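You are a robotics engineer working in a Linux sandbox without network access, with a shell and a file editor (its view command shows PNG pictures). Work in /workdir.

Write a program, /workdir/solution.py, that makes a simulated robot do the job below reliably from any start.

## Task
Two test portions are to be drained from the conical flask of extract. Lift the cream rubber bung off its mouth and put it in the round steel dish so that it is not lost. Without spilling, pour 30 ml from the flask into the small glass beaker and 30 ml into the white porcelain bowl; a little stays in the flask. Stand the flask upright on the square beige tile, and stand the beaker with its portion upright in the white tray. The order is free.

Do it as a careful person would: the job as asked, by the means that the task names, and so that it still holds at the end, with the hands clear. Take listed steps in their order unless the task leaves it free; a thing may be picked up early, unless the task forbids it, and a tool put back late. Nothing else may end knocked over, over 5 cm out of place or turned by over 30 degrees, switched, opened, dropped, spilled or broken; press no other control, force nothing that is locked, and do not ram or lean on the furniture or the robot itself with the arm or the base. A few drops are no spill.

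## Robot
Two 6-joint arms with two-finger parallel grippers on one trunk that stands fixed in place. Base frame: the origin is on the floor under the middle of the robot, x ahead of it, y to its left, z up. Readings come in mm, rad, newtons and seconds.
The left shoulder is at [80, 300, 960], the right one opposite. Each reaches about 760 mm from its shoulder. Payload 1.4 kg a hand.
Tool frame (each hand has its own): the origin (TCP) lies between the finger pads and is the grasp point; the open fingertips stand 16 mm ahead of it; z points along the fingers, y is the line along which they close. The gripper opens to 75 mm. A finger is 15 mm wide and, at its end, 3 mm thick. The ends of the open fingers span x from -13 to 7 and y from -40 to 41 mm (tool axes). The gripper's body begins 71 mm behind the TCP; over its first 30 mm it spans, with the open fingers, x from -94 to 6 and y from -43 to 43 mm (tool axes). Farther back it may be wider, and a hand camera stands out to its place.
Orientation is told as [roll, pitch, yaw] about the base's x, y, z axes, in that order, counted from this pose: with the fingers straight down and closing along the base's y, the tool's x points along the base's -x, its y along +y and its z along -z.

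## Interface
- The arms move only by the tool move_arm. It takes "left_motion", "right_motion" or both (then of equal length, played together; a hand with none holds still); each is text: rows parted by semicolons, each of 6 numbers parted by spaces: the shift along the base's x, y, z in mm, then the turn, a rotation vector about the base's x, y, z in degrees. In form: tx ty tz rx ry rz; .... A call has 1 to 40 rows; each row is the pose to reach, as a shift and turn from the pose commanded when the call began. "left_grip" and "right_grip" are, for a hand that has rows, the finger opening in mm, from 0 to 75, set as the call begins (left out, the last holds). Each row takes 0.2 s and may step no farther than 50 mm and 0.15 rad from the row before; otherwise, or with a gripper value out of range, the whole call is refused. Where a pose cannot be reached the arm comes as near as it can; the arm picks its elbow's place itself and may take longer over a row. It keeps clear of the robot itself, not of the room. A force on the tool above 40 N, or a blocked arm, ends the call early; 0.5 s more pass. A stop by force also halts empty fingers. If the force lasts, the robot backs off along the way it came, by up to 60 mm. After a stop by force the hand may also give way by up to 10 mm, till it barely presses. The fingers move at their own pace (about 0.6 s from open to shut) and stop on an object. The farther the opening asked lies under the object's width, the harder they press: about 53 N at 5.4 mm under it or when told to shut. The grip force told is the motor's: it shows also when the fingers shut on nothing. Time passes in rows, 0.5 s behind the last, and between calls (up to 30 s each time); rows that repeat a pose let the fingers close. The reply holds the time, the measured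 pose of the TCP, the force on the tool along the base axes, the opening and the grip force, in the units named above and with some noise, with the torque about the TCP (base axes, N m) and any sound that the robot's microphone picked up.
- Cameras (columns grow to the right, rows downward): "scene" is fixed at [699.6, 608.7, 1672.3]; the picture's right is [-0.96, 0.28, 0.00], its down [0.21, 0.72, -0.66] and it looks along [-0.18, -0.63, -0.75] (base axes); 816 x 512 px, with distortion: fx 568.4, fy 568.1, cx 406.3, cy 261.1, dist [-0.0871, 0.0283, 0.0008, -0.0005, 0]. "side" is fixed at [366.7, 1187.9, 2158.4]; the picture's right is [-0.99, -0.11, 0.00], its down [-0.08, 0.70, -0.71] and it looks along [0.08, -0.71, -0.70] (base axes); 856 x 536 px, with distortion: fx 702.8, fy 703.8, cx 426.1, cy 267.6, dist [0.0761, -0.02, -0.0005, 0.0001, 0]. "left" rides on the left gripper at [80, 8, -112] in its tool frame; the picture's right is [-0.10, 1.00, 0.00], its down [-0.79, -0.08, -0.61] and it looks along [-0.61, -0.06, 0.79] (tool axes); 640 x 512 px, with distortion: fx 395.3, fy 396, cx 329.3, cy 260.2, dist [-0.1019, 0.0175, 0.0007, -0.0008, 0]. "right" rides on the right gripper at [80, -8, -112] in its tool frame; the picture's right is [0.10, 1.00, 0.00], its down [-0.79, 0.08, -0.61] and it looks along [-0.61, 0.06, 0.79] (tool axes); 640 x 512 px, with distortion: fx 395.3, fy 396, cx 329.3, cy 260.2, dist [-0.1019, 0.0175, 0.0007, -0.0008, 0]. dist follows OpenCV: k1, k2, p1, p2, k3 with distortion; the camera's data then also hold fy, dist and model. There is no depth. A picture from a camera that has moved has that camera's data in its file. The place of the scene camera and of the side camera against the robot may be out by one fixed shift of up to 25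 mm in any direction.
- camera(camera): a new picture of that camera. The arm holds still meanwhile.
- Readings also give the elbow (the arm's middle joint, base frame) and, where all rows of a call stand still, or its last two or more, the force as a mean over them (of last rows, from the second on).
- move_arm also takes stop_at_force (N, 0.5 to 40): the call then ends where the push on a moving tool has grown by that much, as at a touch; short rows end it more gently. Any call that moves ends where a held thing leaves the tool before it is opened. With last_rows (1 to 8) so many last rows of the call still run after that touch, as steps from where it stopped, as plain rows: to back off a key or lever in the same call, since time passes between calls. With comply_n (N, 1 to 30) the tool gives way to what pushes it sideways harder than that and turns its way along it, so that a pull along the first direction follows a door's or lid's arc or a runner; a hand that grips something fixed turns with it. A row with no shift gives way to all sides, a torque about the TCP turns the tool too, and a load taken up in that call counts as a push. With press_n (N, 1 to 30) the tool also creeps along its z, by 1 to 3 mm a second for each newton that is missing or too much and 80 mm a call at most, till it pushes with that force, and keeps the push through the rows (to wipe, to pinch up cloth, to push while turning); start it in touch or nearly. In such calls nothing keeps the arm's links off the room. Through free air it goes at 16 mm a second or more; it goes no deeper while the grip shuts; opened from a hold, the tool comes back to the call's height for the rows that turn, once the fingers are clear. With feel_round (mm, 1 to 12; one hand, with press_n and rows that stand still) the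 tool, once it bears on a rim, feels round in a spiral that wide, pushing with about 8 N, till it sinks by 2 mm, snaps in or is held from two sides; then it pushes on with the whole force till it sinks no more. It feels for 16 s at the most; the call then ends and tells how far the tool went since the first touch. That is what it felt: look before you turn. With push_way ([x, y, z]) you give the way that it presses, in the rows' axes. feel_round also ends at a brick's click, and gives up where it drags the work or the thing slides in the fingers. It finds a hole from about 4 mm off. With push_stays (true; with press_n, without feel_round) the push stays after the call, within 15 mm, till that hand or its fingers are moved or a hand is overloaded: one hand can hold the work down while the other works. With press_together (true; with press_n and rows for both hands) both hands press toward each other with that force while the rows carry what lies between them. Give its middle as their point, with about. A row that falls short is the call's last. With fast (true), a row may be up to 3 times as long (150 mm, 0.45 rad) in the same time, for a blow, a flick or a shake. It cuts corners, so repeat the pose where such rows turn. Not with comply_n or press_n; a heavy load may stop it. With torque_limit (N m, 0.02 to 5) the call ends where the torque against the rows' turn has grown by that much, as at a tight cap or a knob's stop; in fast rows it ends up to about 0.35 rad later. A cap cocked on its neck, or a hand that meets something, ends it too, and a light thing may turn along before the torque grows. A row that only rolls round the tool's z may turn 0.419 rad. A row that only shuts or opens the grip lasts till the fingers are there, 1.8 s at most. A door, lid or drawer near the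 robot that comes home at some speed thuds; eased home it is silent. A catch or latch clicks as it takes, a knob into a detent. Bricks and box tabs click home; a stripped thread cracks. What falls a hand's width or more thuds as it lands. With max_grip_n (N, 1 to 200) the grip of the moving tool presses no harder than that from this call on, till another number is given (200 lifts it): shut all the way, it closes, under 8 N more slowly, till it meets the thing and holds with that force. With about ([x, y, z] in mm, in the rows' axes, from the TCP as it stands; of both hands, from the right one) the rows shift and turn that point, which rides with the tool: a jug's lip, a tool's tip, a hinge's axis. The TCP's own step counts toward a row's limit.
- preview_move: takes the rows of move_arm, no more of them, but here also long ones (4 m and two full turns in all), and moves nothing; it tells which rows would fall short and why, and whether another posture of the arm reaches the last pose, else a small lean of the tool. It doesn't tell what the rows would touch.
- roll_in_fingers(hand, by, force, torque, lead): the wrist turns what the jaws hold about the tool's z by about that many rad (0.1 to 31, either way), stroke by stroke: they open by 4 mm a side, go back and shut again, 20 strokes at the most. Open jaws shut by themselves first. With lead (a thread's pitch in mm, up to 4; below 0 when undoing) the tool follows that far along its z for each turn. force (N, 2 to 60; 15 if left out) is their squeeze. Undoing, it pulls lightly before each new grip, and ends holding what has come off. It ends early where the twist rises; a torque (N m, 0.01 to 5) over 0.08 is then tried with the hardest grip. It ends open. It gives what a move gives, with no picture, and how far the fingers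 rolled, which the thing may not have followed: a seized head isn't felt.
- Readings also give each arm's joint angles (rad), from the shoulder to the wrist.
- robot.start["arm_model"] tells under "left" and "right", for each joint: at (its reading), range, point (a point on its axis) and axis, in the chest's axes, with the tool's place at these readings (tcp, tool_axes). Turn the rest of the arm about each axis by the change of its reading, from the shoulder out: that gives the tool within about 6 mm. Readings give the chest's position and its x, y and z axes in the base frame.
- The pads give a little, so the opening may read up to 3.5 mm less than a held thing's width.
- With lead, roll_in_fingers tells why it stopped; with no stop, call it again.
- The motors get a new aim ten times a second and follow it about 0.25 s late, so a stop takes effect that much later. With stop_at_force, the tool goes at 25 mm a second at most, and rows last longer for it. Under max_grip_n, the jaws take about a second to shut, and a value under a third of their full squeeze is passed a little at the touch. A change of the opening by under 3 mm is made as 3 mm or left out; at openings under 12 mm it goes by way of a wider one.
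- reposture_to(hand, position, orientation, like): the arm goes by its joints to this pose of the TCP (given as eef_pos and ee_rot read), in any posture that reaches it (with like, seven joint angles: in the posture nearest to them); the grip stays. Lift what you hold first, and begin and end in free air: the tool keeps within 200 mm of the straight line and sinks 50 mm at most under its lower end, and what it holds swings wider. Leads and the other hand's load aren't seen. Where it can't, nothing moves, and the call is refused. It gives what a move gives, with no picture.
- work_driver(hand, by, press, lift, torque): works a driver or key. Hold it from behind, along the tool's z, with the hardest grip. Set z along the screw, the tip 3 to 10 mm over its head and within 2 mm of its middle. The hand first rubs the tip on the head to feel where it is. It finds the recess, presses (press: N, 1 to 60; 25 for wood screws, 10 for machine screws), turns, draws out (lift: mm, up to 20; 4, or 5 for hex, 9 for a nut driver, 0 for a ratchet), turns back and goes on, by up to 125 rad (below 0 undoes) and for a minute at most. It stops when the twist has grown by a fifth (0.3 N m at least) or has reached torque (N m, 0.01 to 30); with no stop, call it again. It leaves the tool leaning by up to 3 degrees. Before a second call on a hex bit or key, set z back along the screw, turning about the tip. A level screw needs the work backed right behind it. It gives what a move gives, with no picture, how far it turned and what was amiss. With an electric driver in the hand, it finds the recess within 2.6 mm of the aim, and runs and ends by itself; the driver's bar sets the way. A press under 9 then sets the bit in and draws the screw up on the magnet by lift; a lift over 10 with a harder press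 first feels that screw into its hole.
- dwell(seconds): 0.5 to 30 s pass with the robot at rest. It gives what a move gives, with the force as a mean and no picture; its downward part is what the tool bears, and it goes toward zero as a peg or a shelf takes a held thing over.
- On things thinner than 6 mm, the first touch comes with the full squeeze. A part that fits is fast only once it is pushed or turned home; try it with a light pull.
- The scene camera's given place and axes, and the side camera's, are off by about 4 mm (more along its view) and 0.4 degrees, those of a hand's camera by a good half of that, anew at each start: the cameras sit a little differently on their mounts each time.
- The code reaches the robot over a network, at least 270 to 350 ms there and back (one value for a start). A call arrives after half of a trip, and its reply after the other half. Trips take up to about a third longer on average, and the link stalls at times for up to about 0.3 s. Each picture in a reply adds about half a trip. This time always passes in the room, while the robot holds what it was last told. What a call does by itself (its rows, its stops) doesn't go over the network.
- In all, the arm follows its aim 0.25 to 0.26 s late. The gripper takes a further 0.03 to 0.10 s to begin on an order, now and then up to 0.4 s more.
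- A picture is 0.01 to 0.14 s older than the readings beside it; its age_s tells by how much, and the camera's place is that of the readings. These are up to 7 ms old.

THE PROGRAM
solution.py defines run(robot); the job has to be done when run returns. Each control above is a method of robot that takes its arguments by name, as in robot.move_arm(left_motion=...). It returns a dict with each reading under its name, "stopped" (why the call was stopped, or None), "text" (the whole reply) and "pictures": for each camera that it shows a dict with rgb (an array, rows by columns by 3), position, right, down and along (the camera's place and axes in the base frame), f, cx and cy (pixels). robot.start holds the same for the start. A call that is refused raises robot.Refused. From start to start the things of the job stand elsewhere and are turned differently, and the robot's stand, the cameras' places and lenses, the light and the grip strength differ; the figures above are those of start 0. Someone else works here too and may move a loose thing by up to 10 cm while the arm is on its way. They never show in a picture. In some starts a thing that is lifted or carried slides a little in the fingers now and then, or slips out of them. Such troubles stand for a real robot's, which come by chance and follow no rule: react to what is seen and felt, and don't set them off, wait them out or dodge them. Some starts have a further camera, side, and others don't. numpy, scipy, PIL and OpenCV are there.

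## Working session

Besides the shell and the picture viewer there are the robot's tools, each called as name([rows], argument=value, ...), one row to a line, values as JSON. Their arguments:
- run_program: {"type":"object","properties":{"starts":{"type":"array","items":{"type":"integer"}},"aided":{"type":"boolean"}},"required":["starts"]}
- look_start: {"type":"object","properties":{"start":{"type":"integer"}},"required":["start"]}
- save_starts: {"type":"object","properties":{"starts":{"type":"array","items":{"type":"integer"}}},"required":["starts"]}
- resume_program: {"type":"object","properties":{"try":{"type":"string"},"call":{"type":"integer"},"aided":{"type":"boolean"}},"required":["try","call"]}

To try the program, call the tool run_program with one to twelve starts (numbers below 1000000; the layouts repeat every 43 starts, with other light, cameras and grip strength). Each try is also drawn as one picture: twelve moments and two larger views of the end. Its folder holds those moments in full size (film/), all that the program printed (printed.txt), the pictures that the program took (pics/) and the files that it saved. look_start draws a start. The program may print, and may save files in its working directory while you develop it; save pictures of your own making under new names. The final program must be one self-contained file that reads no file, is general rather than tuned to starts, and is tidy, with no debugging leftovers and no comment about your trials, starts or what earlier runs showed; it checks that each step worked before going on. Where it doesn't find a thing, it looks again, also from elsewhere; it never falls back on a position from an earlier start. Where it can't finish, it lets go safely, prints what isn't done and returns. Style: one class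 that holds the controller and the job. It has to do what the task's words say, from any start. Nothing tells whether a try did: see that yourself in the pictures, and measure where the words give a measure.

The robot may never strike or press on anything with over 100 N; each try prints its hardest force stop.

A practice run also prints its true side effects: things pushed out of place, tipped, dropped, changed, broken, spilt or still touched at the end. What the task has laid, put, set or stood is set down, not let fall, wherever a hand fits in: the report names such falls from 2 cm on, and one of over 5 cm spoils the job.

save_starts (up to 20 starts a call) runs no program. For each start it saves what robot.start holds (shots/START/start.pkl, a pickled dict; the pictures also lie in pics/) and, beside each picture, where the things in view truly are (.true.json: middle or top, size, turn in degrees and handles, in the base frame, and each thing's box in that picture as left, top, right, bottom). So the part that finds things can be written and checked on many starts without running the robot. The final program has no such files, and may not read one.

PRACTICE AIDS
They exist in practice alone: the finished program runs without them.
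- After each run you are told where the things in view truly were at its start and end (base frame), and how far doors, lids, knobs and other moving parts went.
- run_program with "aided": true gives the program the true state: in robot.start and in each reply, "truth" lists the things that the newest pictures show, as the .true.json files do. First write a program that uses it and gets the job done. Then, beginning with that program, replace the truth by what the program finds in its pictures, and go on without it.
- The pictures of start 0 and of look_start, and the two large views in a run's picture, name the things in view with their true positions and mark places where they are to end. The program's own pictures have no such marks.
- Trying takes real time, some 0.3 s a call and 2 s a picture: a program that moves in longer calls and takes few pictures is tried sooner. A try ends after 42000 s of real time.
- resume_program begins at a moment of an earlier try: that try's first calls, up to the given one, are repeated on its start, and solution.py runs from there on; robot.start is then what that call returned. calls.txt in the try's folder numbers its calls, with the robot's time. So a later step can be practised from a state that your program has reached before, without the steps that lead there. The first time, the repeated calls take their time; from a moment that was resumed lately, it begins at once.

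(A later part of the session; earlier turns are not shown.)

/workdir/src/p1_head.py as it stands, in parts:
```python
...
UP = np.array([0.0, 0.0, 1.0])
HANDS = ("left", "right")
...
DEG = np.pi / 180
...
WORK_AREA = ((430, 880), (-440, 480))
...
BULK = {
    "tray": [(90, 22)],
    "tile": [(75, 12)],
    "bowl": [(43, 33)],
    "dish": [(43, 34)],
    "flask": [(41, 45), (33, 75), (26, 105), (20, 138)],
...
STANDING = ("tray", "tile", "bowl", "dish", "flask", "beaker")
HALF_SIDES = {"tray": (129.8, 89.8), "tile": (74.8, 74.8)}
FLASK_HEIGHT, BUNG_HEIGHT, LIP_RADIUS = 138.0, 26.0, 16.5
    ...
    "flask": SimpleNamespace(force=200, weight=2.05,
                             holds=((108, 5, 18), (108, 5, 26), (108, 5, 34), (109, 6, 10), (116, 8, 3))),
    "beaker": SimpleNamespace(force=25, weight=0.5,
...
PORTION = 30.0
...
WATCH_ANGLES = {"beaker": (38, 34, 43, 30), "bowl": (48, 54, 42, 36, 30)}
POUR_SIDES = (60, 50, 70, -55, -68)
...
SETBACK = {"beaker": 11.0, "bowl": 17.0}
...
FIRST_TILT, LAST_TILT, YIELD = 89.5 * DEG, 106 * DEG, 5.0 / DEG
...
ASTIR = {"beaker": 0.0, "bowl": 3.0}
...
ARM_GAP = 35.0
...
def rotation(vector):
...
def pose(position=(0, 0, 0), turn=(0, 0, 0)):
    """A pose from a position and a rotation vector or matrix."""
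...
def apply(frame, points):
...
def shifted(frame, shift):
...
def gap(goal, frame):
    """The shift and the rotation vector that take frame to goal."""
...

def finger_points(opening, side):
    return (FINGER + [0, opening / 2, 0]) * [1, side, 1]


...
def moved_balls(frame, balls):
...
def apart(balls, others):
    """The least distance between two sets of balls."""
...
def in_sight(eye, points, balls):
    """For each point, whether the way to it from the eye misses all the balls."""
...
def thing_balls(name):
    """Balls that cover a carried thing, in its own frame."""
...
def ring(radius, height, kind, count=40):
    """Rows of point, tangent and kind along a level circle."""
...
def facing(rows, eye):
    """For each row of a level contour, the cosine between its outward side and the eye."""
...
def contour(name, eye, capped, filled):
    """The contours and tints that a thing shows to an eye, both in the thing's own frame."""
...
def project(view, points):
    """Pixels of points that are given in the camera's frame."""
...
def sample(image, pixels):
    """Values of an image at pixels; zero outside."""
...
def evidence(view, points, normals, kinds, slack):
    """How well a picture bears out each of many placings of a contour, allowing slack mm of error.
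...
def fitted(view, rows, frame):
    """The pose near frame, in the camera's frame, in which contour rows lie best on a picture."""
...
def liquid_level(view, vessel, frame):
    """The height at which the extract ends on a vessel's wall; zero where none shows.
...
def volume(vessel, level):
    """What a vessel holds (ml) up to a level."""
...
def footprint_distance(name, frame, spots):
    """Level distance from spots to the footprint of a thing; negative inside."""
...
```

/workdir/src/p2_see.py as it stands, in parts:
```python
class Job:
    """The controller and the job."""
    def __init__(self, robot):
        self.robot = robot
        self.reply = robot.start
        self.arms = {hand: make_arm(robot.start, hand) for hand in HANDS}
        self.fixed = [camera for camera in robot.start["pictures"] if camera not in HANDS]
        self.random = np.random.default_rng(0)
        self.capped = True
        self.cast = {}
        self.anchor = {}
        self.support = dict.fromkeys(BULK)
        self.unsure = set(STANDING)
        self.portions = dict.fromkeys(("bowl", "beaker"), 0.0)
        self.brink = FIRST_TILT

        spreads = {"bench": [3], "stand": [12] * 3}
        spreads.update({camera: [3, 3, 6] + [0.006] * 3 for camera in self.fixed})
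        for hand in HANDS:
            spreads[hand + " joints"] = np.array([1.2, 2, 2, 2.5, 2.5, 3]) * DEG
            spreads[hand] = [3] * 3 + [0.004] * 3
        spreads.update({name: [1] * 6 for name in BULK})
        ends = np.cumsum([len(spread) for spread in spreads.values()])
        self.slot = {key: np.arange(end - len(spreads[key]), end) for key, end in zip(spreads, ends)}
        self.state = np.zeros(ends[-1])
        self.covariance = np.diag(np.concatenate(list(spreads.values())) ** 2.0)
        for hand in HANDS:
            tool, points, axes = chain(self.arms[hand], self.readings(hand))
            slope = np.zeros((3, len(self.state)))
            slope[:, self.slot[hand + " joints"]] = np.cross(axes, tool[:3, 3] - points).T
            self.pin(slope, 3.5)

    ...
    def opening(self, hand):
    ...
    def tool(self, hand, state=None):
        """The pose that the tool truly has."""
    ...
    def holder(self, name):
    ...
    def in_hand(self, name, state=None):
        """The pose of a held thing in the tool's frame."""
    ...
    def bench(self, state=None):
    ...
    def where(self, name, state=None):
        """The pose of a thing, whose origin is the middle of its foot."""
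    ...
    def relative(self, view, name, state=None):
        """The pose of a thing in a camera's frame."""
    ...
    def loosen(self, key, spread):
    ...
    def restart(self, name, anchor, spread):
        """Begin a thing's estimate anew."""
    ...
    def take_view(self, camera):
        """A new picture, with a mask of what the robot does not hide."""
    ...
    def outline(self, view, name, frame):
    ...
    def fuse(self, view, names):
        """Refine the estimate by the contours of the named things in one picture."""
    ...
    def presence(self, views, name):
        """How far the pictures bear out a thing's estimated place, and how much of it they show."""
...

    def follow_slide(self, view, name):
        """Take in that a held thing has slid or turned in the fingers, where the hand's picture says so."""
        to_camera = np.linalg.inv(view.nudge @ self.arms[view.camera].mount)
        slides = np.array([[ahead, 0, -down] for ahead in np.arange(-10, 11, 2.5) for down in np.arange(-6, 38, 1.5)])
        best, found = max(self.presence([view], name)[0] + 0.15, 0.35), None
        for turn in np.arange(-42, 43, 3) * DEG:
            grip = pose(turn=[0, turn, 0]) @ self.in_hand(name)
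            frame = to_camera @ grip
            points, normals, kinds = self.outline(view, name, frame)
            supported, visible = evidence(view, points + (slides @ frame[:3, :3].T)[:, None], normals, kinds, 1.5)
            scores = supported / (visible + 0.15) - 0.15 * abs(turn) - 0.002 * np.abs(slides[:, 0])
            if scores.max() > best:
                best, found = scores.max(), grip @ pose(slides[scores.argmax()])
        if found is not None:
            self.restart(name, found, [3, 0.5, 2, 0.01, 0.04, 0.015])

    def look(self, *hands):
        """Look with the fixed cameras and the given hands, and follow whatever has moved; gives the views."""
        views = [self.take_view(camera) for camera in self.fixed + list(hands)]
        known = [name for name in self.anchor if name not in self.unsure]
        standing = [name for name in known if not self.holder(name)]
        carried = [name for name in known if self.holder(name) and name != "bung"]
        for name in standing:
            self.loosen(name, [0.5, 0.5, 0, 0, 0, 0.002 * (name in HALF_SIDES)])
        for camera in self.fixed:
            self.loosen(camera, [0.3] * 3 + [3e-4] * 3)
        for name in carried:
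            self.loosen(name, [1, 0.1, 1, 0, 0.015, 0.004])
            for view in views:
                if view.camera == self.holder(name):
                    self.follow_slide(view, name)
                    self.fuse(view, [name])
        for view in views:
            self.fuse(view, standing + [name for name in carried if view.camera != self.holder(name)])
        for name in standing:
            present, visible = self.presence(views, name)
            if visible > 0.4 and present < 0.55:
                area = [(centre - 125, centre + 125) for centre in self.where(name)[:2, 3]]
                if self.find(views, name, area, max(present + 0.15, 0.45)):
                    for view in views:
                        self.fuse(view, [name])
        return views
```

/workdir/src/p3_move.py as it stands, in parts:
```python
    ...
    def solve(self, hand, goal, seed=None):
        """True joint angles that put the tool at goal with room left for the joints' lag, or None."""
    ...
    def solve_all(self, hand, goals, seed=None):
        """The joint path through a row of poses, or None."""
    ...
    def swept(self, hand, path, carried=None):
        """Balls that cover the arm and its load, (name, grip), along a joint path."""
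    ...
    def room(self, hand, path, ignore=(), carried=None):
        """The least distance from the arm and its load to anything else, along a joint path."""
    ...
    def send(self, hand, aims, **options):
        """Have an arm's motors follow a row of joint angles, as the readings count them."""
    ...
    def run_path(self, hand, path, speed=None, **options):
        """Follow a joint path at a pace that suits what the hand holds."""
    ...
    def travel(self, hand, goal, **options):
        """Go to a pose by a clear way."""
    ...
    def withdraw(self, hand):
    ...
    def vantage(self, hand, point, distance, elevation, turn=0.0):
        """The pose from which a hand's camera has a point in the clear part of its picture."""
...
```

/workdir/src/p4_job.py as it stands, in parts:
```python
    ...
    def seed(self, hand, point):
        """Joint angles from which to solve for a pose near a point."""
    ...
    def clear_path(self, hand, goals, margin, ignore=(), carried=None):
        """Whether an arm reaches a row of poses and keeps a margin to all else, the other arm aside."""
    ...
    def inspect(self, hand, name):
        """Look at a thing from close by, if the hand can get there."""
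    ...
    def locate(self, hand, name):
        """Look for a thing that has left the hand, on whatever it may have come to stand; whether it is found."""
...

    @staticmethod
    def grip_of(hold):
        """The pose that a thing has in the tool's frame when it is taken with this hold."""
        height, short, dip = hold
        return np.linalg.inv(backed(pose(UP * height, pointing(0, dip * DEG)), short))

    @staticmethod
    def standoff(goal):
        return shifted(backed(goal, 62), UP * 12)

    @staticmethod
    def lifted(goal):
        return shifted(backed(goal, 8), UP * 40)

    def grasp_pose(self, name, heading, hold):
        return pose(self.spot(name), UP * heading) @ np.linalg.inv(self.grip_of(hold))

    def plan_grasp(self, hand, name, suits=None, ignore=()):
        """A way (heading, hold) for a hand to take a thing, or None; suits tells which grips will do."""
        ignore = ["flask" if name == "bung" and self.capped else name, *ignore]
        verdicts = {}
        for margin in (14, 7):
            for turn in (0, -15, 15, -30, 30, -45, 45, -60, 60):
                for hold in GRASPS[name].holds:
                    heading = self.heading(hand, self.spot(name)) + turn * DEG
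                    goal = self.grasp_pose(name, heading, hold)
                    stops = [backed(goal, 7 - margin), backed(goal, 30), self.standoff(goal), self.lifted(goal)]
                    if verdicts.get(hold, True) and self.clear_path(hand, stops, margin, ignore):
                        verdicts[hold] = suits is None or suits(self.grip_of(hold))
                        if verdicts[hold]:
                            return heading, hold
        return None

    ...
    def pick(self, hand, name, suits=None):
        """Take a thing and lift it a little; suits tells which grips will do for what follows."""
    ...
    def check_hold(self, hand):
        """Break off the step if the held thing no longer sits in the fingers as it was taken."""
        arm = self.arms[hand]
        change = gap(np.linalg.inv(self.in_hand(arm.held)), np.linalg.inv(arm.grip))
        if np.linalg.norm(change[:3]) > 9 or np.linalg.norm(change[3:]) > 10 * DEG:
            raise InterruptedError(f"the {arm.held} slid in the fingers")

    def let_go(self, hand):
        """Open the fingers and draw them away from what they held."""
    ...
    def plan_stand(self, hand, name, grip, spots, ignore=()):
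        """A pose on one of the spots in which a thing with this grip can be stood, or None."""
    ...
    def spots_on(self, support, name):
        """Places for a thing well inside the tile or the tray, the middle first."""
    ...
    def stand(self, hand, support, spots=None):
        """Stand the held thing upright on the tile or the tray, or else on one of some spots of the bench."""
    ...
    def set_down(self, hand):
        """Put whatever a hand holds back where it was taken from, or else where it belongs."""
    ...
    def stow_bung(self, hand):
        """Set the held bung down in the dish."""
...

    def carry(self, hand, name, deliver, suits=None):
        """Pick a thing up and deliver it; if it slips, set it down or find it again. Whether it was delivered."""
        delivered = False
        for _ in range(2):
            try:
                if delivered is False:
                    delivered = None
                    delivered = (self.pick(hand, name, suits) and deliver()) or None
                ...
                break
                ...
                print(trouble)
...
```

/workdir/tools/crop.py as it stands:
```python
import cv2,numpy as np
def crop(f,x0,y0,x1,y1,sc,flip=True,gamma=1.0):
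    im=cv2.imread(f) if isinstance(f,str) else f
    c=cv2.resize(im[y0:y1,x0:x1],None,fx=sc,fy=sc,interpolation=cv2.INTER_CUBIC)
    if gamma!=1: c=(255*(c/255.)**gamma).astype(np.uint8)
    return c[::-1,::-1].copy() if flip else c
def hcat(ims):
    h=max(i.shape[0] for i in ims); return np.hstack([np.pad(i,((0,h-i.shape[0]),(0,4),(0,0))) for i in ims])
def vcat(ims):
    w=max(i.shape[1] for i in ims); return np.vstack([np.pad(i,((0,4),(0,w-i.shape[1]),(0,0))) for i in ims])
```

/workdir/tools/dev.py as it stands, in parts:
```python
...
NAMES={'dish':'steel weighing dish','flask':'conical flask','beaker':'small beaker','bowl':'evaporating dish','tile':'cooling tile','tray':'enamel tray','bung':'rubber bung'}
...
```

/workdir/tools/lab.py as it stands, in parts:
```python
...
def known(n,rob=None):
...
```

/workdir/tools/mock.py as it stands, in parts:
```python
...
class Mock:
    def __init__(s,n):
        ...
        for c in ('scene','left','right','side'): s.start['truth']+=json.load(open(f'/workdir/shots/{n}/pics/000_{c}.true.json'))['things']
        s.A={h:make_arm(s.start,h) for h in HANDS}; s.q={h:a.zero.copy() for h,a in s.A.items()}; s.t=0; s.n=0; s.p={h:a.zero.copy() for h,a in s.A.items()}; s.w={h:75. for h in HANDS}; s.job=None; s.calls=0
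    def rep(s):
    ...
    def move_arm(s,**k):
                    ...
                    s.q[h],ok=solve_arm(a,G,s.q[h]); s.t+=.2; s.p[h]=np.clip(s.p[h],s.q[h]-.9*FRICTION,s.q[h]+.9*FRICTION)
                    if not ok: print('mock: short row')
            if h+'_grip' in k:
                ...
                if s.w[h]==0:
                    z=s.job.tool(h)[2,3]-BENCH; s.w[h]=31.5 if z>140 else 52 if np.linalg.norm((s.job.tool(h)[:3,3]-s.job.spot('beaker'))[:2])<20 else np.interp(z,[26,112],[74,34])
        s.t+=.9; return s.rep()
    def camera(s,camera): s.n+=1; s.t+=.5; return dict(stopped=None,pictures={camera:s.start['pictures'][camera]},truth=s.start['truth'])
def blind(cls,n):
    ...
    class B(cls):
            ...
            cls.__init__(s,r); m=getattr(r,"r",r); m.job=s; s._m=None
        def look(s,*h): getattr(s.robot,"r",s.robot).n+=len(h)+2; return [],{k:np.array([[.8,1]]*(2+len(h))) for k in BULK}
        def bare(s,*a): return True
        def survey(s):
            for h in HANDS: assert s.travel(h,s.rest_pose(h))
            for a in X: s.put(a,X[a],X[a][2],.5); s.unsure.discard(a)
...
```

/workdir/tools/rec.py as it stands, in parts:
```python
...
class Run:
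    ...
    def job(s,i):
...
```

```bash
cd /workdir; python - <<'E'
p='src/p4_job.py'; s=open(p).read()
s=s[:s.index("    def carry(self")]+'''    @staticmethod
    def attempt(step):
        """Do a step as far as it goes; a thing that slips ends it."""
        try:
            step()
        except InterruptedError as trouble:
            print(f"{trouble}; taking it anew")

    def carry(self, hand, name, deliver, suits=None):
        """Try to pick a thing up and deliver it. Either way the hand ends empty and the thing is seen to stand."""
        arm = self.arms[hand]
        self.attempt(lambda: self.pick(hand, name, suits) and deliver())
        if arm.held:
            self.attempt(lambda: self.set_down(hand))
        if arm.held:
            raise RuntimeError(f"found no way to set the {name} down")
        if self.opening(hand) < 70:
            self.let_go(hand)
        if name in self.anchor and (name in self.unsure or self.presence(self.inspect(hand, name), name)[0] < 0.25):
            if not self.locate(hand, name):
                raise RuntimeError(f"the {name} is not to be seen standing anywhere")
'''
s=s.replace('''ignore = ["flask" if name == "bung" and self.capped else name, *ignore]''','''ignore = [name, *ignore] + ["flask"] * (name == "bung" and self.spot(name)[2] > self.bench() + 100)''')
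open(p,'w').write(s)
p='src/p2_see.py'; s=open(p).read()
s=s.replace('''        self.brink = FIRST_TILT
''','''        self.due = list(self.portions)
        self.brink = FIRST_TILT
''')
open(p,'w').write(s)
E
cat > src/p5_pour.py <<'E'

    # ------------------------------------------------------------ pouring

    def pour_pose(self, plan, tilt, grip=None):
        """The tool's pose that has the flask's lip over a vessel at a tilt."""
        grip = self.in_hand("flask") if grip is None else grip
        axes = rotation(UP * plan.heading) @ rotation([0, tilt, 0]) @ rotation(-UP * plan.side)
        height = BULK[plan.vessel][-1][1] + plan.height + max(0, 183 * np.cos(tilt) - 14)
        lip = self.spot(plan.vessel) + UP * height - SETBACK[plan.vessel] * rotation(UP * plan.heading)[:, 0]
        foot = lip - axes @ [LIP_RADIUS * np.cos(plan.side), LIP_RADIUS * np.sin(plan.side), FLASK_HEIGHT]
        return pose(foot, axes) @ np.linalg.inv(grip)

    def pour_poses(self, plan, grip=None):
        """Poses along the whole of a pour."""
        last = LAST_TILT if plan.vessel == "beaker" else LAST_TILT - 4 * DEG
        return [self.pour_pose(plan, tilt, grip) for tilt in np.r_[np.array([0, 18, 36, 52, 68, 80, 90]) * DEG, last]]

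    def pour_plans(self, vessel, grip, margin=6, ignore=()):
        """The ways to tip the flask over a vessel that the right arm can follow to the end, the best first."""
        for height in (22, 29, 38):
            for side in POUR_SIDES:
                for turn in (0, 20, -20, 40, -40, 60):
                    heading = self.heading("right", self.spot(vessel)) + (side + turn) * DEG
                    plan = SimpleNamespace(vessel=vessel, heading=heading, side=side * DEG, height=height)
                    if self.clear_path("right", self.pour_poses(plan, grip), margin, ignore, ("flask", grip)):
                        yield plan

    def lookouts(self, plan, grip):
        """Poses from which the left hand's camera can read the level during a pour, as (flaw, pose), best first."""
        goals = self.pour_poses(plan, grip)
        path = self.solve_all("right", goals, self.seed("right", goals[0][:3, 3]))
        busy, blocking = (self.swept("right", part, ("flask", grip)) for part in (path, path[-2:]))
        target = self.spot(plan.vessel) + UP * 17
        if plan.vessel == "bowl":
            blocking = np.vstack([blocking, moved_balls(self.where("beaker"), thing_balls("beaker"))])
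        wall = ring(24 if plan.vessel == "beaker" else 33, 0, 0, 36)
        choices = []
        for distance in (260, 300, 350, 420):
            for rank, elevation in enumerate(WATCH_ANGLES[plan.vessel]):
                for turn in range(-75, 46, 15):
                    goal = self.vantage("left", target, distance, elevation * DEG, turn * DEG)
                    eye = (goal @ self.arms["left"].mount)[:3, 3]
                    side = facing(wall, eye - target)
                    read = wall[side > 0.7 if plan.vessel == "beaker" else side < 0.2, :3] + target
                    choices.append((distance / 1000 + 0.05 * rank - in_sight(eye, read, blocking).mean() + 0.74, goal))
        for flaw, goal in sorted(choices, key=lambda choice: choice[0]):
            angles = self.solve("left", goal, self.seed("left", goal[:3, 3])) if flaw < 0.7 else None
            if angles is not None and self.room("left", [angles], ["arm", "flask"]) > 25:
                balls = self.swept("left", [angles])
                if apart(balls, busy) > ARM_GAP + 8 and not ((balls[:, 0] > 610) & (balls[:, 1] > 260)).any():
                    yield flaw, goal

    def plan_pour(self, vessel, grip, margin=6, ignore=()):
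        """Ways to pour into a vessel with a good view of its level, the best first."""
        ranked = []
        for rank, plan in zip(range(12), self.pour_plans(vessel, grip, margin, ignore)):
            flaw = next(self.lookouts(plan, grip), [None])[0]
            if flaw is not None:
                ranked.append((flaw + 0.01 * rank + 0.01 * (plan.height - 22) + 0.3 * (plan.side < 0), plan))
                if len(ranked) > 2 and min(flaw for flaw, _ in ranked) < 0.25:
                    break
        return [plan for _, plan in sorted(ranked, key=lambda entry: entry[0])]

    def take_position(self, vessel):
        """Hold the flask upright over a vessel, with the left hand's camera on it; gives the plan, or None."""
        tried = 0
        for _ in range(5):
            self.withdraw("left")
            planned, grip = self.spot(vessel), self.in_hand("flask")
            plans = self.plan_pour(vessel, grip)
            if not plans:
                return None
            plan = plans[tried % len(plans)]
            lookouts = [goal for _, (_, goal) in zip(range(8), self.lookouts(plan, grip))]
            arrived = self.travel("right", self.pour_pose(plan, 0))
            self.look(*HANDS)
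            self.check_hold("right")
            if arrived and np.linalg.norm(self.spot(vessel) - planned) < 12:
                arrived = any(self.travel("left", goal) for goal in lookouts)
                self.look(*HANDS)
            if np.linalg.norm(self.spot(vessel) - planned) < 12:
                if arrived and self.solve_all("right", self.pour_poses(plan)) is not None:
                    return plan
                tried += 1
        return None

    def tilt(self):
        return np.arccos(np.clip(self.where("flask")[2, 2], -1, 1))

    def tip(self, plan, tilt, speed):
        """Tip the flask about its lip."""
        tilts = np.linspace(self.tilt(), tilt, int(abs(tilt - self.tilt()) / (4 * DEG)) + 2)[1:]
        path = self.solve_all("right", [self.pour_pose(plan, value) for value in tilts])
        return path is not None and self.run_path("right", path, speed)

    def tip_on(self, plan, tilt, step):
        """Tip the flask a little further. The motors' aims move on as they are, so no joint turns back."""
        path = self.solve_all("right", [self.pour_pose(plan, tilt), self.pour_pose(plan, tilt + step)])
        aim = self.arms["right"].aim
        return path is not None and self.send("right", [aim + share * (path[1] - path[0]) for share in (0.25, 0.5, 0.75, 1)])

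    def gauge(self, vessel, wait):
        """What a vessel holds (ml) after some seconds, as the left hand's camera reads it."""
        self.reply = self.robot.dwell(seconds=wait)
        amounts = []
        for _ in range(3):
            view = self.take_view("left")
            frame = self.relative(view, vessel)
            edges = contour(vessel, np.linalg.inv(frame)[:3, 3], False, True)
            amounts.append(volume(vessel, liquid_level(view, vessel, fitted(view, edges, frame))))
        return np.median(amounts)

    def dose(self, plan, allowance):
        """Tip on, step by step, until the gauge and the allowance make a portion; gives the last reading."""
        vessel, planned = plan.vessel, self.spot(plan.vessel)
        for tilt, speed in ((self.brink - 22 * DEG, 18), (self.brink - 9 * DEG, 10)):
            arrived = self.tip(plan, tilt, speed)
            self.look(*HANDS)
            self.check_hold("right")
            if not arrived or np.linalg.norm(self.spot(vessel) - planned) > 12:
                return None
        missing = PORTION - self.portions[vessel]
        limit = min(self.brink + missing / YIELD + 4 * DEG, LAST_TILT)
        tilt = min(self.brink + 0.4 * missing / YIELD - 0.4 * DEG, limit)
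        if not self.tip(plan, tilt, 10):
            return None
        for _ in range(12):
            reading = self.gauge(vessel, 1.2)
            self.portions[vessel] = reading + allowance
            self.brink = tilt
            step = min(np.clip(0.8 * (PORTION - reading - allowance) / YIELD, 0.3 * DEG, 2.5 * DEG), limit - tilt)
            if reading + allowance > PORTION - 1.2 or step < 0.1 * DEG or not self.tip_on(plan, tilt, step):
                break
            tilt += step
        return reading

    def pour(self, vessel):
        """Pour a portion into a vessel, check it at rest and top it up; whether that is done."""
        arm, allowance, plan = self.arms["right"], ASTIR[vessel], None
        for _ in range(4):
            plan = plan or self.take_position(vessel)
            if plan is None:
                break
            before = self.portions[vessel]
            try:
                reading = self.dose(plan, allowance)
            finally:
                if arm.held:
                    arm.weight -= 0.01 * (self.portions[vessel] - before)
                    self.tip(plan, max(self.tilt() - 25 * DEG, 0), 18)
                    self.tip(plan, 0, 22)
            self.look(*HANDS)
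            if reading is None:
                plan = None
                continue
            self.portions[vessel] = self.gauge(vessel, 3)
            allowance = np.clip(self.portions[vessel] - reading, -4, 6)
            if self.portions[vessel] > PORTION - 2.5 or self.brink > LAST_TILT - 0.2 * DEG:
                self.due.remove(vessel)
                break
        self.withdraw("left")
        return vessel not in self.due

    def drain(self):
        """Pour what is due from the held flask, then stand it on the tile."""
        return all(self.pour(vessel) for vessel in list(self.due)) and self.stand("right", "tile")
E
cat > src/p6_work.py <<'E'

    # ------------------------------------------------------------ making room

    def pours_with(self, grip):
        """Whether the right hand, holding the flask so, can do the pours that are due and reach the tile."""
        return (all(any(next(self.lookouts(plan, grip), None) for _, plan in zip(range(6), self.pour_plans(vessel, grip, 8)))
                    for vessel in reversed(self.due))
                and self.plan_stand("right", "flask", grip, self.spots_on("tile", "flask")) is not None)

    def flask_at_hand(self, suits=None, ignore=()):
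        """Whether the right hand can take the bung, if that is still on, and then the flask."""
        return ((not self.capped or self.plan_grasp("right", "bung", None, ignore) is not None)
                and self.plan_grasp("right", "flask", suits, ignore) is not None)

    def fits_tray(self, grip):
        return self.plan_stand("left", "beaker", grip, self.spots_on("tray", "beaker")) is not None

    def workable(self):
        return (self.flask_at_hand(self.pours_with)
                and self.plan_grasp("left", "beaker", self.fits_tray, ["flask"]) is not None)

    def bare(self, views, spot, radius):
        """Whether some picture shows nothing but the dark bench round a spot."""
        disc = np.vstack([ring(share * radius, 0, 0, 48)[:, :3] for share in np.linspace(0.1, 1, 16)]) + spot
        for view in views:
            pixels = project(view, apply(np.linalg.inv(self.eye(view)), disc))
            if sample(view.clear, pixels).mean() > 0.97 and sample(view.brightness, pixels).max() < -0.7:
                return True
        return False

    def free_spots(self, name, views):
        """Bare places on the bench for a thing, the nearest first."""
        (near, _), (right, left) = WORK_AREA
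        spots = np.array([[x, y, self.bench()] for x in range(near + 100, 780, 25)
                          for y in range(right + 200, left - 200, 25)])
        radius = BULK[name][0][0]
        for other in set(STANDING) - {name}:
            spots = spots[footprint_distance(other, self.where(other), spots) > radius + 25]
        distances = np.linalg.norm(spots - self.spot(name), axis=1)
        return [spots[k] for k in np.argsort(distances) if distances[k] > 35 and self.bare(views, spots[k], radius + 10)]

    def holds_if(self, name, spot, test):
        """The outcome of a test, were a thing standing at spot."""
        anchor = self.anchor[name]
        self.anchor[name] = shifted(anchor, spot - self.spot(name))
        outcome = test()
        self.anchor[name] = anchor
        return outcome

    def shift_thing(self, name, test):
        """Move a thing to the nearest bare place where the test holds, with either hand."""
        hands = [hand for hand in HANDS if self.plan_grasp(hand, name)]
        for spot in self.free_spots(name, self.look(*HANDS)) if hands else ():
            if not all(self.holds_if(name, spot + shift, test) for shift in ([0, 0, 0], [8, 8, 0], [-8, -8, 0])):
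                continue
            for hand in sorted(hands, key=lambda hand: np.linalg.norm(self.spot(name) - self.arms[hand].points[0])):
                def suits(grip):
                    return self.plan_stand(hand, name, grip, [spot]) is not None

                if self.plan_grasp(hand, name, suits):
                    self.carry(hand, name, lambda: self.stand(hand, None, [spot]), suits)
                    self.withdraw(hand)
                    return True
        return False

    def arrange(self):
        """Move the flask into the right hand's reach and the beaker out of its way, as far as needed."""
        def flask_free():
            return any(self.plan_grasp(hand, "flask") for hand in HANDS)

        for _ in range(4):
            if self.workable():
                return
            self.withdraw("right")
            if self.flask_at_hand(None, ["beaker"]) and self.shift_thing("beaker", self.workable):
                continue
            if not (self.shift_thing("flask", self.workable) or self.shift_thing("flask", self.flask_at_hand)
                    if flask_free() else self.shift_thing("beaker", flask_free)):
                return

    # ------------------------------------------------------------ the job

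    def undone(self):
        """What is still to do, in words."""
        goals = {"bung": "dish", "flask": "tile", "beaker": "tray"}
        return ([f"the {name} is not in its place on the {support}" for name, support in goals.items()
                 if self.support[name] != support or self.holder(name) or name in self.unsure]
                + [f"the {vessel} holds {amount:.0f} ml" for vessel, amount in self.portions.items()
                   if abs(amount - PORTION) > 4])

    def unstop(self):
        for _ in range(4):
            if self.capped:
                self.arrange()
            self.carry("right", "bung", lambda: self.stow_bung("right"))
            if self.support["bung"] == "dish":
                del self.anchor["bung"]
                return

    def share_out(self):
        for _ in range(4):
            if self.capped or self.support["bung"] == "flask":
                return
            if self.due:
                self.arrange()
            self.carry("right", "flask", self.drain, self.pours_with)
            if self.support["flask"] == "tile" and not self.due:
                return

    def serve(self):
        self.withdraw("right")
        for _ in range(4):
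            self.carry("left", "beaker", lambda: self.stand("left", "tray"), self.fits_tray)
            if self.support["beaker"] == "tray":
                return

    def work(self):
        """Do the job, step by step; a step that can't be done is told and left."""
        for step in (self.survey, self.unstop, self.share_out, self.serve):
            try:
                step()
            except (RuntimeError, self.robot.Refused) as trouble:
                print(f"given up: {trouble}")
                if self.unsure - {"bung"} or any(arm.held for arm in self.arms.values()):
                    break
        for hand in HANDS:
            self.withdraw(hand)
        print("; ".join(self.undone()) or "done")
E
python - <<'E'
p='/workdir/tools/mock.py'; s=open(p).read()
s=s.replace("s.job=None; s.calls=0","s.job=None; s.calls=0; s.Refused=KeyboardInterrupt")
s=s.replace("np.interp(z,[26,112],[74,34])","np.interp(z,[26,102],[74,37.5])")
s=s.replace("    def camera(s,camera): s.n+=1","    def dwell(s,seconds): s.t+=seconds+.4; return s.rep()\n    def camera(s,camera): s.n+=1")
s=s.replace("n+=len(h)+2; return [],{k:np.array([[.8,1]]*(2+len(h))) for k in BULK}","n+=len(h)+2; return []\n        def presence(s,*a): return .8,2\n        def gauge(s,v,w):\n            s.out=max(getattr(s,'out',0),(s.tilt()/DEG-89.5)*5); s.got=getattr(s,'got',{}); s.got[v]=s.out-sum(x for k,x in s.got.items() if k!=v); return s.got[v]-(ASTIR[v] if s.tilt()>1 else 0)")
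open(p,'w').write(s)
E
cat > tools/m1.py <<'E'
from mock import *
for n in map(int,sys.argv[1:]):
    r=Mock(n); t0=time.time(); out=['%2d'%n]
    class J(blind(Job,n)):
        def carry(s,h,name,*a):
            p=s.spot(name); t=time.time(); Job.carry(s,h,name,*a); out.append('%s%s>%s'%(h[0].upper(),name[:2],s.support[name] or (s.spot(name)[:2].round().astype(int).tolist())))
        def arrange(s):
            t=time.time(); Job.arrange(s); out.append('arr%ds'%(time.time()-t))
        def take_position(s,v):
            p=Job.take_position(s,v)
            if p is None: out.append(v+' NONE'); return p
            e=(s.tool('left')@s.arms['left'].mount)[:3,3]-s.spot(v)-UP*17
            out.append('%s(%d,%d,%d|d%d e%d f%.2f)'%(v[:2],round(p.side/DEG),round((p.heading-p.side-s.heading('right',s.spot(v)))/DEG),p.height,np.linalg.norm(e),np.degrees(np.arcsin(e[2]/np.linalg.norm(e))),next(s.lookouts(p,s.in_hand('flask')),[9])[0])); return p
    j=J(r)
    import io,contextlib; f=io.StringIO()
    with contextlib.redirect_stdout(f): j.work()
    print(*out,f.getvalue().replace('\n',' '),'sim %d real %d'%(r.t,time.time()-t0),flush=True)
E
export OMP_NUM_THREADS=1 OPENBLAS_NUM_THREADS=1; cd tools; (timeout 550 python m1.py 0 1 2 3 4 6 > /tmp/m_a.txt 2>&1 &  timeout 550 python m1.py 7 8 9 10 11 5 > /tmp/m_b.txt 2>&1; wait); cat /tmp/m_a.txt /tmp/m_b.txt
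```

```text
Traceback (most recent call last):
  File "/workdir/tools/m1.py", line 16, in <module>
    with contextlib.redirect_stdout(f): j.work()
                                        ~~~~~~^^
  File "sol", line 1614, in work
  File "sol", line 1587, in unstop
  File "/workdir/tools/m1.py", line 8, in arrange
    t=time.time(); Job.arrange(s); out.append('arr%ds'%(time.time()-t))
                   ~~~~~~~~~~~^^^
  File "sol", line 1565, in arrange
  File "sol", line 1512, in workable
  File "sol", line 1505, in flask_at_hand
  File "sol", line 1139, in plan_grasp
TypeError: can't multiply sequence by non-int of type 'numpy.bool'
Traceback (most recent call last):
  File "/workdir/tools/m1.py", line 16, in <module>
    with contextlib.redirect_stdout(f): j.work()
                                        ~~~~~~^^
  File "sol", line 1614, in work
  File "sol", line 1587, in unstop
  File "/workdir/tools/m1.py", line 8, in arrange
    t=time.time(); Job.arrange(s); out.append('arr%ds'%(time.time()-t))
                   ~~~~~~~~~~~^^^
  File "sol", line 1565, in arrange
  File "sol", line 1512, in workable
  File "sol", line 1505, in flask_at_hand
  File "sol", line 1139, in plan_grasp
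TypeError: can't multiply sequence by non-int of type 'numpy.bool'
```

```bash
cd /workdir; python - <<'E'
p='src/p4_job.py'; s=open(p).read()
a='''        ignore = [name, *ignore] + ["flask"] * (name == "bung" and self.spot(name)[2] > self.bench() + 100)
'''
assert a in s
s=s.replace(a,'''        on_flask = name == "bung" and (self.capped or self.support[name] == "flask")
        ignore = [name, *ignore] + ["flask"] * on_flask
''')
open(p,'w').write(s)
E
export OMP_NUM_THREADS=1 OPENBLAS_NUM_THREADS=1; cd tools; (timeout 550 python m1.py 0 1 2 3 4 6 > /tmp/m_a.txt 2>&1 &  timeout 550 python m1.py 7 8 9 10 11 5 > /tmp/m_b.txt 2>&1; wait); cat /tmp/m_a.txt /tmp/m_b.txt
```

```text
 0 arr0s Rbu>dish arr0s bo(60,40,22|d349 e48 f0.09) be(60,40,22|d299 e34 f0.09) Rfl>tile Lbe>tray done  sim 234 real 6
 1 arr0s Rbu>dish arr0s bo(60,60,22|d299 e48 f0.04) be(60,40,22|d299 e38 f0.04) Rfl>tile Lbe>tray done  sim 238 real 3
 2 arr0s Rbu>dish arr0s bo(60,40,22|d349 e47 f0.09) be(60,20,22|d299 e38 f0.04) Rfl>tile Lbe>tray mock: short row mock: short row mock: short row done  sim 238 real 5
 3 arr0s Rbu>dish arr0s bo(60,40,22|d299 e47 f0.04) be(70,20,22|d349 e37 f0.09) Rfl>tile Lbe>tray done  sim 230 real 4
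 4 arr1s Rbu>dish arr1s bo(60,40,22|d349 e41 f0.19) be(60,40,22|d299 e33 f0.09) Rfl>tile Lbe>tray done  sim 237 real 8
 6 arr1s Rbu>dish arr1s bo(60,40,22|d349 e41 f0.19) be(70,20,22|d349 e38 f0.09) Rfl>tile Lbe>tray done  sim 233 real 7
 7 arr0s Rbu>dish arr0s bo(60,40,22|d349 e41 f0.19) be(60,40,22|d349 e37 f0.09) Rfl>tile Lbe>tray done  sim 230 real 5
 8 arr0s Rbu>dish arr1s bo(60,40,22|d349 e47 f0.09) be(60,40,22|d299 e37 f0.04) Rfl>tile Lbe>tray done  sim 235 real 6
 9 arr0s Rbu>dish arr0s bo(60,60,22|d299 e47 f0.04) be(60,40,22|d299 e38 f0.04) Rfl>tile Lbe>tray done  sim 237 real 4
10 arr0s Rbu>dish arr0s bo(60,60,22|d299 e47 f0.04) be(60,40,22|d299 e37 f0.04) Rfl>tile Lbe>tray done  sim 237 real 4
11 arr0s Rbu>dish arr0s bo(70,40,22|d299 e48 f0.04) be(60,40,22|d299 e37 f0.04) Rfl>tile Lbe>tray done  sim 241 real 5
 5 arr2s Rbu>dish arr2s bo(60,40,22|d299 e47 f0.04) be(70,20,22|d349 e33 f0.14) Rfl>tile Lbe>tray done  sim 232 real 9
```

```bash
cd /workdir; export OMP_NUM_THREADS=1 OPENBLAS_NUM_THREADS=1; cd tools; (timeout 570 python m1.py 14 15 17 18 19 20 21 22 12 16 23 25 28 24 > /tmp/m_a.txt 2>&1 &  timeout 570 python m1.py 26 27 29 30 32 33 34 36 37 39 13 31 35 38 > /tmp/m_b.txt 2>&1; wait); cat /tmp/m_a.txt /tmp/m_b.txt | sed 's/arr[0-3]s //g; s/Rbu>dish //; s/Rfl>tile Lbe>tray done/OK/'
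```

```text
14 bo(60,40,22|d349 e42 f0.19) be(60,20,22|d349 e37 f0.09) OK  sim 235 real 6
15 bo(60,40,22|d299 e47 f0.04) be(60,40,22|d299 e37 f0.04) OK  sim 236 real 4
17 bo(60,60,22|d349 e41 f0.19) be(60,40,22|d299 e37 f0.04) OK  sim 240 real 6
18 bo(60,20,22|d349 e47 f0.09) be(60,20,22|d349 e38 f0.09) OK  sim 232 real 5
19 bo(60,40,22|d349 e47 f0.09) be(60,40,22|d299 e38 f0.04) OK  sim 237 real 3
20 bo(60,60,22|d299 e48 f0.04) be(60,40,22|d349 e37 f0.09) OK  sim 236 real 4
21 bo(60,60,22|d349 e42 f0.19) be(60,40,22|d349 e37 f0.09) OK  sim 236 real 8
22 bo(60,40,22|d349 e47 f0.09) be(60,40,22|d299 e38 f0.04) OK  sim 236 real 3
12 Lbe>[529, 85] Lfl>[732, 9] arr9s bo(60,40,22|d349 e47 f0.09) be(60,40,22|d299 e37 f0.04) OK  sim 327 real 13
16 Rfl>[761, -39] arr7s bo(60,40,22|d349 e47 f0.09) be(70,20,22|d349 e33 f0.14) OK  sim 283 real 13
23 Lfl>[682, 34] arr22s bo(60,40,22|d349 e47 f0.09) be(60,20,22|d349 e37 f0.09) OK  sim 284 real 29
25 Lbe>[705, 60] Lfl>[735, -42] arr18s bo(60,20,22|d349 e48 f0.09) be(70,20,22|d349 e33 f0.14) OK  sim 334 real 24
28 Lfl>[708, 9] arr6s bo(60,60,22|d349 e47 f0.09) be(60,40,22|d349 e37 f0.09) OK  sim 283 real 12
24 bo(60,60,22|d299 e47 f0.04) be(70,20,22|d349 e38 f0.09) OK  sim 236 real 5
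26 bo(60,20,22|d349 e47 f0.09) be(70,20,22|d349 e37 f0.09) OK  sim 236 real 5
27 bo(60,40,22|d349 e48 f0.09) be(60,40,22|d299 e37 f0.04) OK  sim 237 real 4
29 bo(60,40,22|d349 e47 f0.09) be(60,40,22|d299 e37 f0.04) OK  sim 238 real 7
30 bo(60,20,22|d349 e48 f0.09) be(60,40,22|d299 e37 f0.04) OK  sim 238 real 4
32 bo(60,20,22|d349 e41 f0.19) be(60,40,22|d299 e37 f0.04) OK  sim 239 real 5
33 bo(60,40,22|d349 e48 f0.09) be(60,40,22|d299 e38 f0.04) OK  sim 237 real 4
34 bo(60,60,22|d299 e47 f0.04) be(60,40,22|d299 e38 f0.04) OK  sim 236 real 4
36 bo(60,40,22|d349 e48 f0.09) be(60,20,22|d349 e38 f0.09) OK  sim 233 real 5
37 bo(60,60,22|d349 e47 f0.09) be(60,40,22|d299 e33 f0.09) OK  sim 239 real 7
39 bo(60,60,22|d299 e47 f0.04) be(60,40,22|d299 e37 f0.04) OK  sim 239 real 5
13 arr14s Rbu>[773, 13] arr13s Rbu>[773, 13] arr13s Rbu>[773, 13] arr13s Rbu>[773, 13] Lbe>tray the bung is not in its place on the dish; the flask is not in its place on the tile; the bowl holds 0 ml; the beaker holds 0 ml  sim 92 real 58
31 Lfl>[657, 134] arr11s bo(60,20,22|d299 e47 f0.04) be(60,20,22|d300 e37 f0.04) OK  sim 284 real 17
35 Lbe>[604, 110] Lfl>[707, 59] arr9s bo(60,40,22|d349 e41 f0.19) be(70,20,22|d349 e37 f0.09) OK  sim 329 real 14
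38 Lfl>[732, 59] Lfl>[708, 34] arr10s bo(60,40,22|d349 e47 f0.09) be(70,20,22|d349 e37 f0.09) OK  sim 321 real 15
```

```bash
cd /workdir; export OMP_NUM_THREADS=1 OPENBLAS_NUM_THREADS=1; python - <<'E'
p='src/p1_head.py'; s=open(p).read()
a='''holds=((108, 5, 18), (108, 5, 26), (108, 5, 34), (109, 6, 10), (116, 8, 3))),'''
assert a in s
s=s.replace(a,'''holds=((108, 5, 18), (108, 5, 26), (108, 5, 34), (109, 6, 10), (116, 8, 3),
                                    (123, 8, 11), (123, 9, 0))),''')
open(p,'w').write(s)
p='tools/mock.py'; s=open(p).read()
s=s.replace("if not ok: print('mock: short row')","if not ok: print('mock: short row',h,round(s.t),s.q[h].round(2))")
open(p,'w').write(s)
E
cd tools; cat > v11.py <<'E'
from rec import *
def upgrade(j):
    j.portions=dict(bowl=0,beaker=30); j.support={k:None for k in BULK}; return j
for n in ('011_start27','011_start29','011_start18','011_start1','011_start15','011_start0','010_start15','010_start24'):
    R=Run(n); out=[]
    for i,x in enumerate(R.snaps):
        c=x['camera']
        if c in HANDS and x['job']['arms'][c].held in ('flask','beaker') and (not x['tag'].startswith('pour') or i%4==1):
            j=upgrade(R.job(i)); v=j.take_view(c); name=j.arms[c].held; g=j.in_hand(name); p=j.presence([v],name)[0]; t=time.time(); j.follow_slide(v,name)
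            d=gap(np.linalg.inv(j.in_hand(name)),np.linalg.inv(g))
            out.append('%s%.2f'%('B' if name=='beaker' else '',p)+('' if np.abs(d).max()<1e-6 else '>%.2f%s%.0f'%(j.presence([v],name)[0],d[[0,2]].round().astype(int).tolist(),d[4]/DEG)))
    print(n,' '.join(out),'%.1fs'%(time.time()-t),flush=True)
E
(timeout 500 python m1.py 13 2 > /tmp/m_a.txt 2>&1 & timeout 500 python v11.py; wait); cat /tmp/m_a.txt; python - <<'E'
from lab import *
j,X=known(0); print(j.arms['right'].limits.round(2).tolist())
E
```

```text
011_start27 0.11>0.50[-5, 24]12 0.1s
011_start29 0.48 0.37 0.16>0.72[0, 0]24 0.30 0.38>0.60[-7, 8]21 0.14>0.53[-2, -4]-15 0.14>0.51[0, -3]-15 0.10>0.53[8, 3]-12 0.17>0.47[-2, -6]-12 0.04 0.19 0.17 0.1s
011_start18 0.48 0.13>0.57[0, 3]0 0.49 0.41 0.57 0.56 0.59 0.62 0.41 0.56 0.19>0.54[0, 6]0 0.07>0.53[2, 6]0 0.1s
011_start1 0.49 0.51 0.58 0.42>0.58[-2, 2]0 0.49 0.53 0.54 0.57 0.60 0.47 0.52 0.43 0.1s
011_start15 0.64 0.35>0.57[0, 3]0 0.25>0.61[10, -4]30 0.53 0.54 0.59 0.59 0.58 0.25>0.57[0, -4]27 0.47 0.40 0.40 0.1s
011_start0 0.49 0.61 0.48 0.30 0.38 0.49 0.52 0.54 0.45 0.49 0.1s
010_start15 0.46 0.65 0.52 0.57 0.40>0.63[-2, -2]-3 0.27>0.62[-5, 0]0 0.29>0.62[-5, 0]0 0.49 0.49 0.36>0.58[0, 0]-6 0.42>0.63[-2, 0]0 0.55 0.67 0.24 0.22>0.48[-7, 10]36 0.24>0.40[0, 4]0 0.24>0.49[-7, 10]36 0.30 0.29 0.46>0.68[-5, -4]0 0.28>0.55[5, 0]0 0.48 0.52 B0.34 B0.36 B0.38 0.1s
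010_start24 0.40 0.15 0.11>0.53[7, 8]21 0.15>0.62[-5, 6]18 0.13>0.64[-5, 11]27 0.10>0.58[3, 9]27 0.16>0.64[10, 9]27 0.14>0.60[0, 6]18 0.15>0.60[0, 6]18 0.15>0.53[8, 8]27 0.21 0.32>0.63[-3, 9]21 0.46 0.1s
13 arr18s Rbu>[773, 13] arr18s Rbu>[773, 13] arr18s Rbu>[773, 13] arr18s Rbu>[773, 13] Lbe>tray the bung is not in its place on the dish; the flask is not in its place on the tile; the bowl holds 0 ml; the beaker holds 0 ml  sim 92 real 76
 2 arr1s Rbu>dish arr0s bo(60,40,22|d349 e47 f0.09) be(60,20,22|d299 e38 f0.04) Rfl>tile Lbe>tray done  sim 237 real 5
[[-2.55, 2.99], [-1.51, 2.03], [0.45, 3.02], [-1.51, 1.51], [0.06, 3.08], [-2.03, 2.03]]
```

```bash
cd /workdir; export OMP_NUM_THREADS=1 OPENBLAS_NUM_THREADS=1; python - <<'E'
p='src/p2_see.py'; s=open(p).read()
a=s.index("    def follow_slide("); b=s.index("    def look(self")
s=s[:a]+'''    def slides(self, view, name):
        """Poses that a held thing may have slid or turned to in the fingers, by its hand's picture."""
        to_camera = np.linalg.inv(view.nudge @ self.arms[view.camera].mount)
        moves = np.array([[ahead, 0, -down] for ahead in np.arange(-10, 11, 2.5) for down in np.arange(-6, 38, 1.5)])
        least, found = max(self.presence([view], name)[0] + 0.1, 0.3), []
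        for turns in np.split(np.arange(-45, 46, 3), [5, 12, 19, 26]):
            options = []
            for turn in turns * DEG:
                grip = pose(turn=[0, turn, 0]) @ self.in_hand(name)
                frame = to_camera @ grip
                points, normals, kinds = self.outline(view, name, frame)
                supported, visible = evidence(view, points + (moves @ frame[:3, :3].T)[:, None], normals, kinds, 1.5)
                scores = supported / (visible + 0.15) - 0.2 * abs(turn) - 0.005 * np.abs(moves[:, 0])
                options.append((scores.max(), grip @ pose(moves[scores.argmax()])))
            score, grip = max(options, key=lambda option: option[0])
            if score > least:
                found.append(grip)
        return found

    def follow_held(self, views, name):
        """Fit a held thing to the pictures, where it was or where it may have slid to, whichever they bear out best."""
        self.loosen(name, [1, 0.1, 1, 0, 0.015, 0.004])
        views = sorted(views, key=lambda view: view.camera != self.holder(name))
        grips = self.slides(views[0], name) if views[0].camera == self.holder(name) else []
        before, start, outcomes = self.in_hand(name), (self.state, self.covariance, self.anchor[name]), []
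        for grip in [None] + grips:
            self.state, self.covariance, self.anchor[name] = (part.copy() for part in start)
            if grip is not None:
                self.restart(name, grip, [3, 0.5, 2, 0.01, 0.05, 0.015])
            for view in views:
                self.fuse(view, [name])
            doubt = min(slippage(before, self.in_hand(name)) * 0.06, 0.08)
            outcomes.append((self.presence(views, name)[0] - doubt, self.state, self.covariance, self.anchor[name]))
        _, self.state, self.covariance, self.anchor[name] = max(outcomes, key=lambda outcome: outcome[0])

'''+s[b:]
a=s.index("        carried = [name for name in known"); b=s.index("        for name in standing:\n            present")
s=s[:a]+'''        for name in standing:
            self.loosen(name, [0.5, 0.5, 0, 0, 0, 0.002 * (name in HALF_SIDES)])
        for camera in self.fixed:
            self.loosen(camera, [0.3] * 3 + [3e-4] * 3)
        for view in views:
            self.fuse(view, standing)
        for name in set(known) - set(standing) - {"bung"}:
            self.follow_held(views, name)
'''+s[b:]
open(p,'w').write(s)
p='src/p1_head.py'; s=open(p).read()
s=s.replace('''def finger_points(''','''def slippage(before, after):
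    """How far a thing has moved in the fingers between two grips; one is as far as it may."""
    change = gap(np.linalg.inv(after), np.linalg.inv(before))
    return max(np.linalg.norm(change[:3]) / 10, np.linalg.norm(change[3:]) / (11 * DEG))


def finger_points(''',1)
open(p,'w').write(s)
p='src/p4_job.py'; s=open(p).read()
a=s.index("        change = gap(np.linalg.inv(self.in_hand(arm.held))"); b=s.index('''            raise InterruptedError(f"the {arm.held} slid''')
s=s[:a]+"        if slippage(arm.grip, self.in_hand(arm.held)) > 1:\n"+s[b:]
open(p,'w').write(s)
E
cd tools; cat > v12.py <<'E'
from rec import *
def upgrade(j):
    j.portions=dict(bowl=0,beaker=30 if j.arms['left'].held else 0); old=j.support; j.support={k:None for k in BULK}
    for k,v in old.items():
        if v==12: j.support[k]='tile'
    return j
for n in sys.argv[1:]:
    R=Run(n); out=[]; prev=None
    for i,x in enumerate(R.snaps):
        held=[a.held for a in x['job']['arms'].values() if a.held in ('flask','beaker')]
        if x['camera']=='scene' and held:
            name=held[0]; k=i+1
            while k<len(R.snaps) and R.snaps[k]['camera']!='scene' and R.snaps[k]['call']==R.snaps[k-1]['call']+1: k+=1
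            hands=[y['camera'] for y in R.snaps[i:k] if y['camera'] in HANDS]; hands=list(dict.fromkeys(hands))
            j=upgrade(R.job(i)); g=j.in_hand(name); t=time.time(); V=j.look(*hands); T=R.snaps[k-1]['truth'][NAMES[name]]; F=j.where(name)
            ref=j.spot('dish')+UP*17-R.snaps[k-1]['truth'][NAMES['dish']]['centre']
            e=apply(F,UP*BULK[name][-1][1]/2)-T['centre']-ref
            out.append('%s%.2f s%.1f %s%+.0f'%('B'*(name=='beaker'),j.presence(V,name)[0],slippage(g,j.in_hand(name)),str(e.round().astype(int).tolist()).replace(' ',''),np.degrees(np.arccos(F[2,2]))-T['tilt']))
    print(n,' | '.join(out),flush=True)
E
(timeout 550 python v12.py 011_start27 011_start29 011_start18 011_start1 010_start24 > /tmp/m_a.txt 2>&1 & timeout 550 python v12.py 011_start15 011_start0 010_start15 > /tmp/m_b.txt 2>&1; wait); cat /tmp/m_a.txt /tmp/m_b.txt
```

```text
011_start27 0.62 s2.8 [1,1,-1]+1
011_start29 0.64 s0.1 [-1,1,1]+1 | 0.65 s0.1 [1,0,0]+0 | 0.44 s2.5 [-4,-10,6]+5 | 0.21 s0.2 [-27,-43,35]+35 | 0.31 s0.1 [-3,-14,-8]-16 | 0.42 s0.1 [3,-4,-3]-3 | 0.46 s0.1 [2,-1,-1]-1
011_start18 0.64 s0.1 [-2,-2,0]+0 | 0.62 s0.2 [-1,-2,-1]+1 | 0.67 s0.1 [-2,-2,0]+0 | 0.49 s0.2 [-1,-1,2]+1 | 0.60 s0.1 [-2,-4,-1]-1 | 0.50 s0.7 [-2,-12,-10]+2 | 0.40 s0.3 [0,-10,-8]+1
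011_start1 0.66 s0.1 [2,-4,1]+0 | 0.74 s0.1 [0,-2,1]-1 | 0.49 s0.2 [1,-2,-1]-0 | 0.63 s0.2 [2,-2,-1]+1 | 0.59 s0.1 [1,-2,1]+1 | 0.72 s0.1 [2,-4,-1]-1 | 0.63 s0.1 [1,-6,-2]-1
010_start24 0.58 s0.1 [-2,1,0]+1 | 0.42 s0.1 [-1,-2,-1]-1 | 0.38 s3.2 [-2,7,-2]-0 | 0.39 s1.9 [-3,6,-9]+7 | 0.36 s0.4 [0,10,6]-10 | 0.57 s0.2 [1,6,2]-7 | 0.33 s0.2 [-1,8,0]+5
011_start15 0.58 s0.2 [0,1,2]+1 | 0.64 s0.3 [-3,-1,-1]+0 | 0.52 s0.2 [-3,1,-1]-0 | 0.66 s0.1 [-3,0,-1]+0 | 0.55 s0.1 [-2,6,3]-0 | 0.54 s0.0 [1,1,-1]-2 | 0.54 s0.1 [0,1,-1]-1
011_start0 0.60 s0.0 [-3,-2,0]+0 | 0.65 s0.0 [-3,-3,0]-0 | 0.40 s0.2 [-3,-2,0]+1 | 0.42 s0.2 [-4,-3,-1]-2 | 0.63 s0.1 [-2,-3,0]-1 | 0.62 s0.1 [-2,-2,-2]-1 | 0.65 s0.0 [-1,-2,-1]-1
010_start15 0.58 s0.2 [-1,1,1]+3 | 0.64 s0.0 [-3,0,1]+1 | 0.52 s0.3 [-2,0,3]+1 | 0.53 s0.3 [-1,1,3]+2 | 0.65 s0.1 [-2,1,1]+0 | 0.71 s0.1 [0,1,1]-1 | 0.63 s0.2 [-2,0,2]+0 | 0.37 s0.1 [0,-2,2]-1 | 0.69 s0.3 [-2,1,3]-0 | 0.55 s0.1 [-1,4,1]+0 | 0.61 s0.0 [-1,3,1]-0 | B0.58 s0.6 [-5,2,3]+4 | B0.14 s0.0 [-2,-5,-3]+1 | B0.24 s0.4 [-4,-4,-3]+3
```

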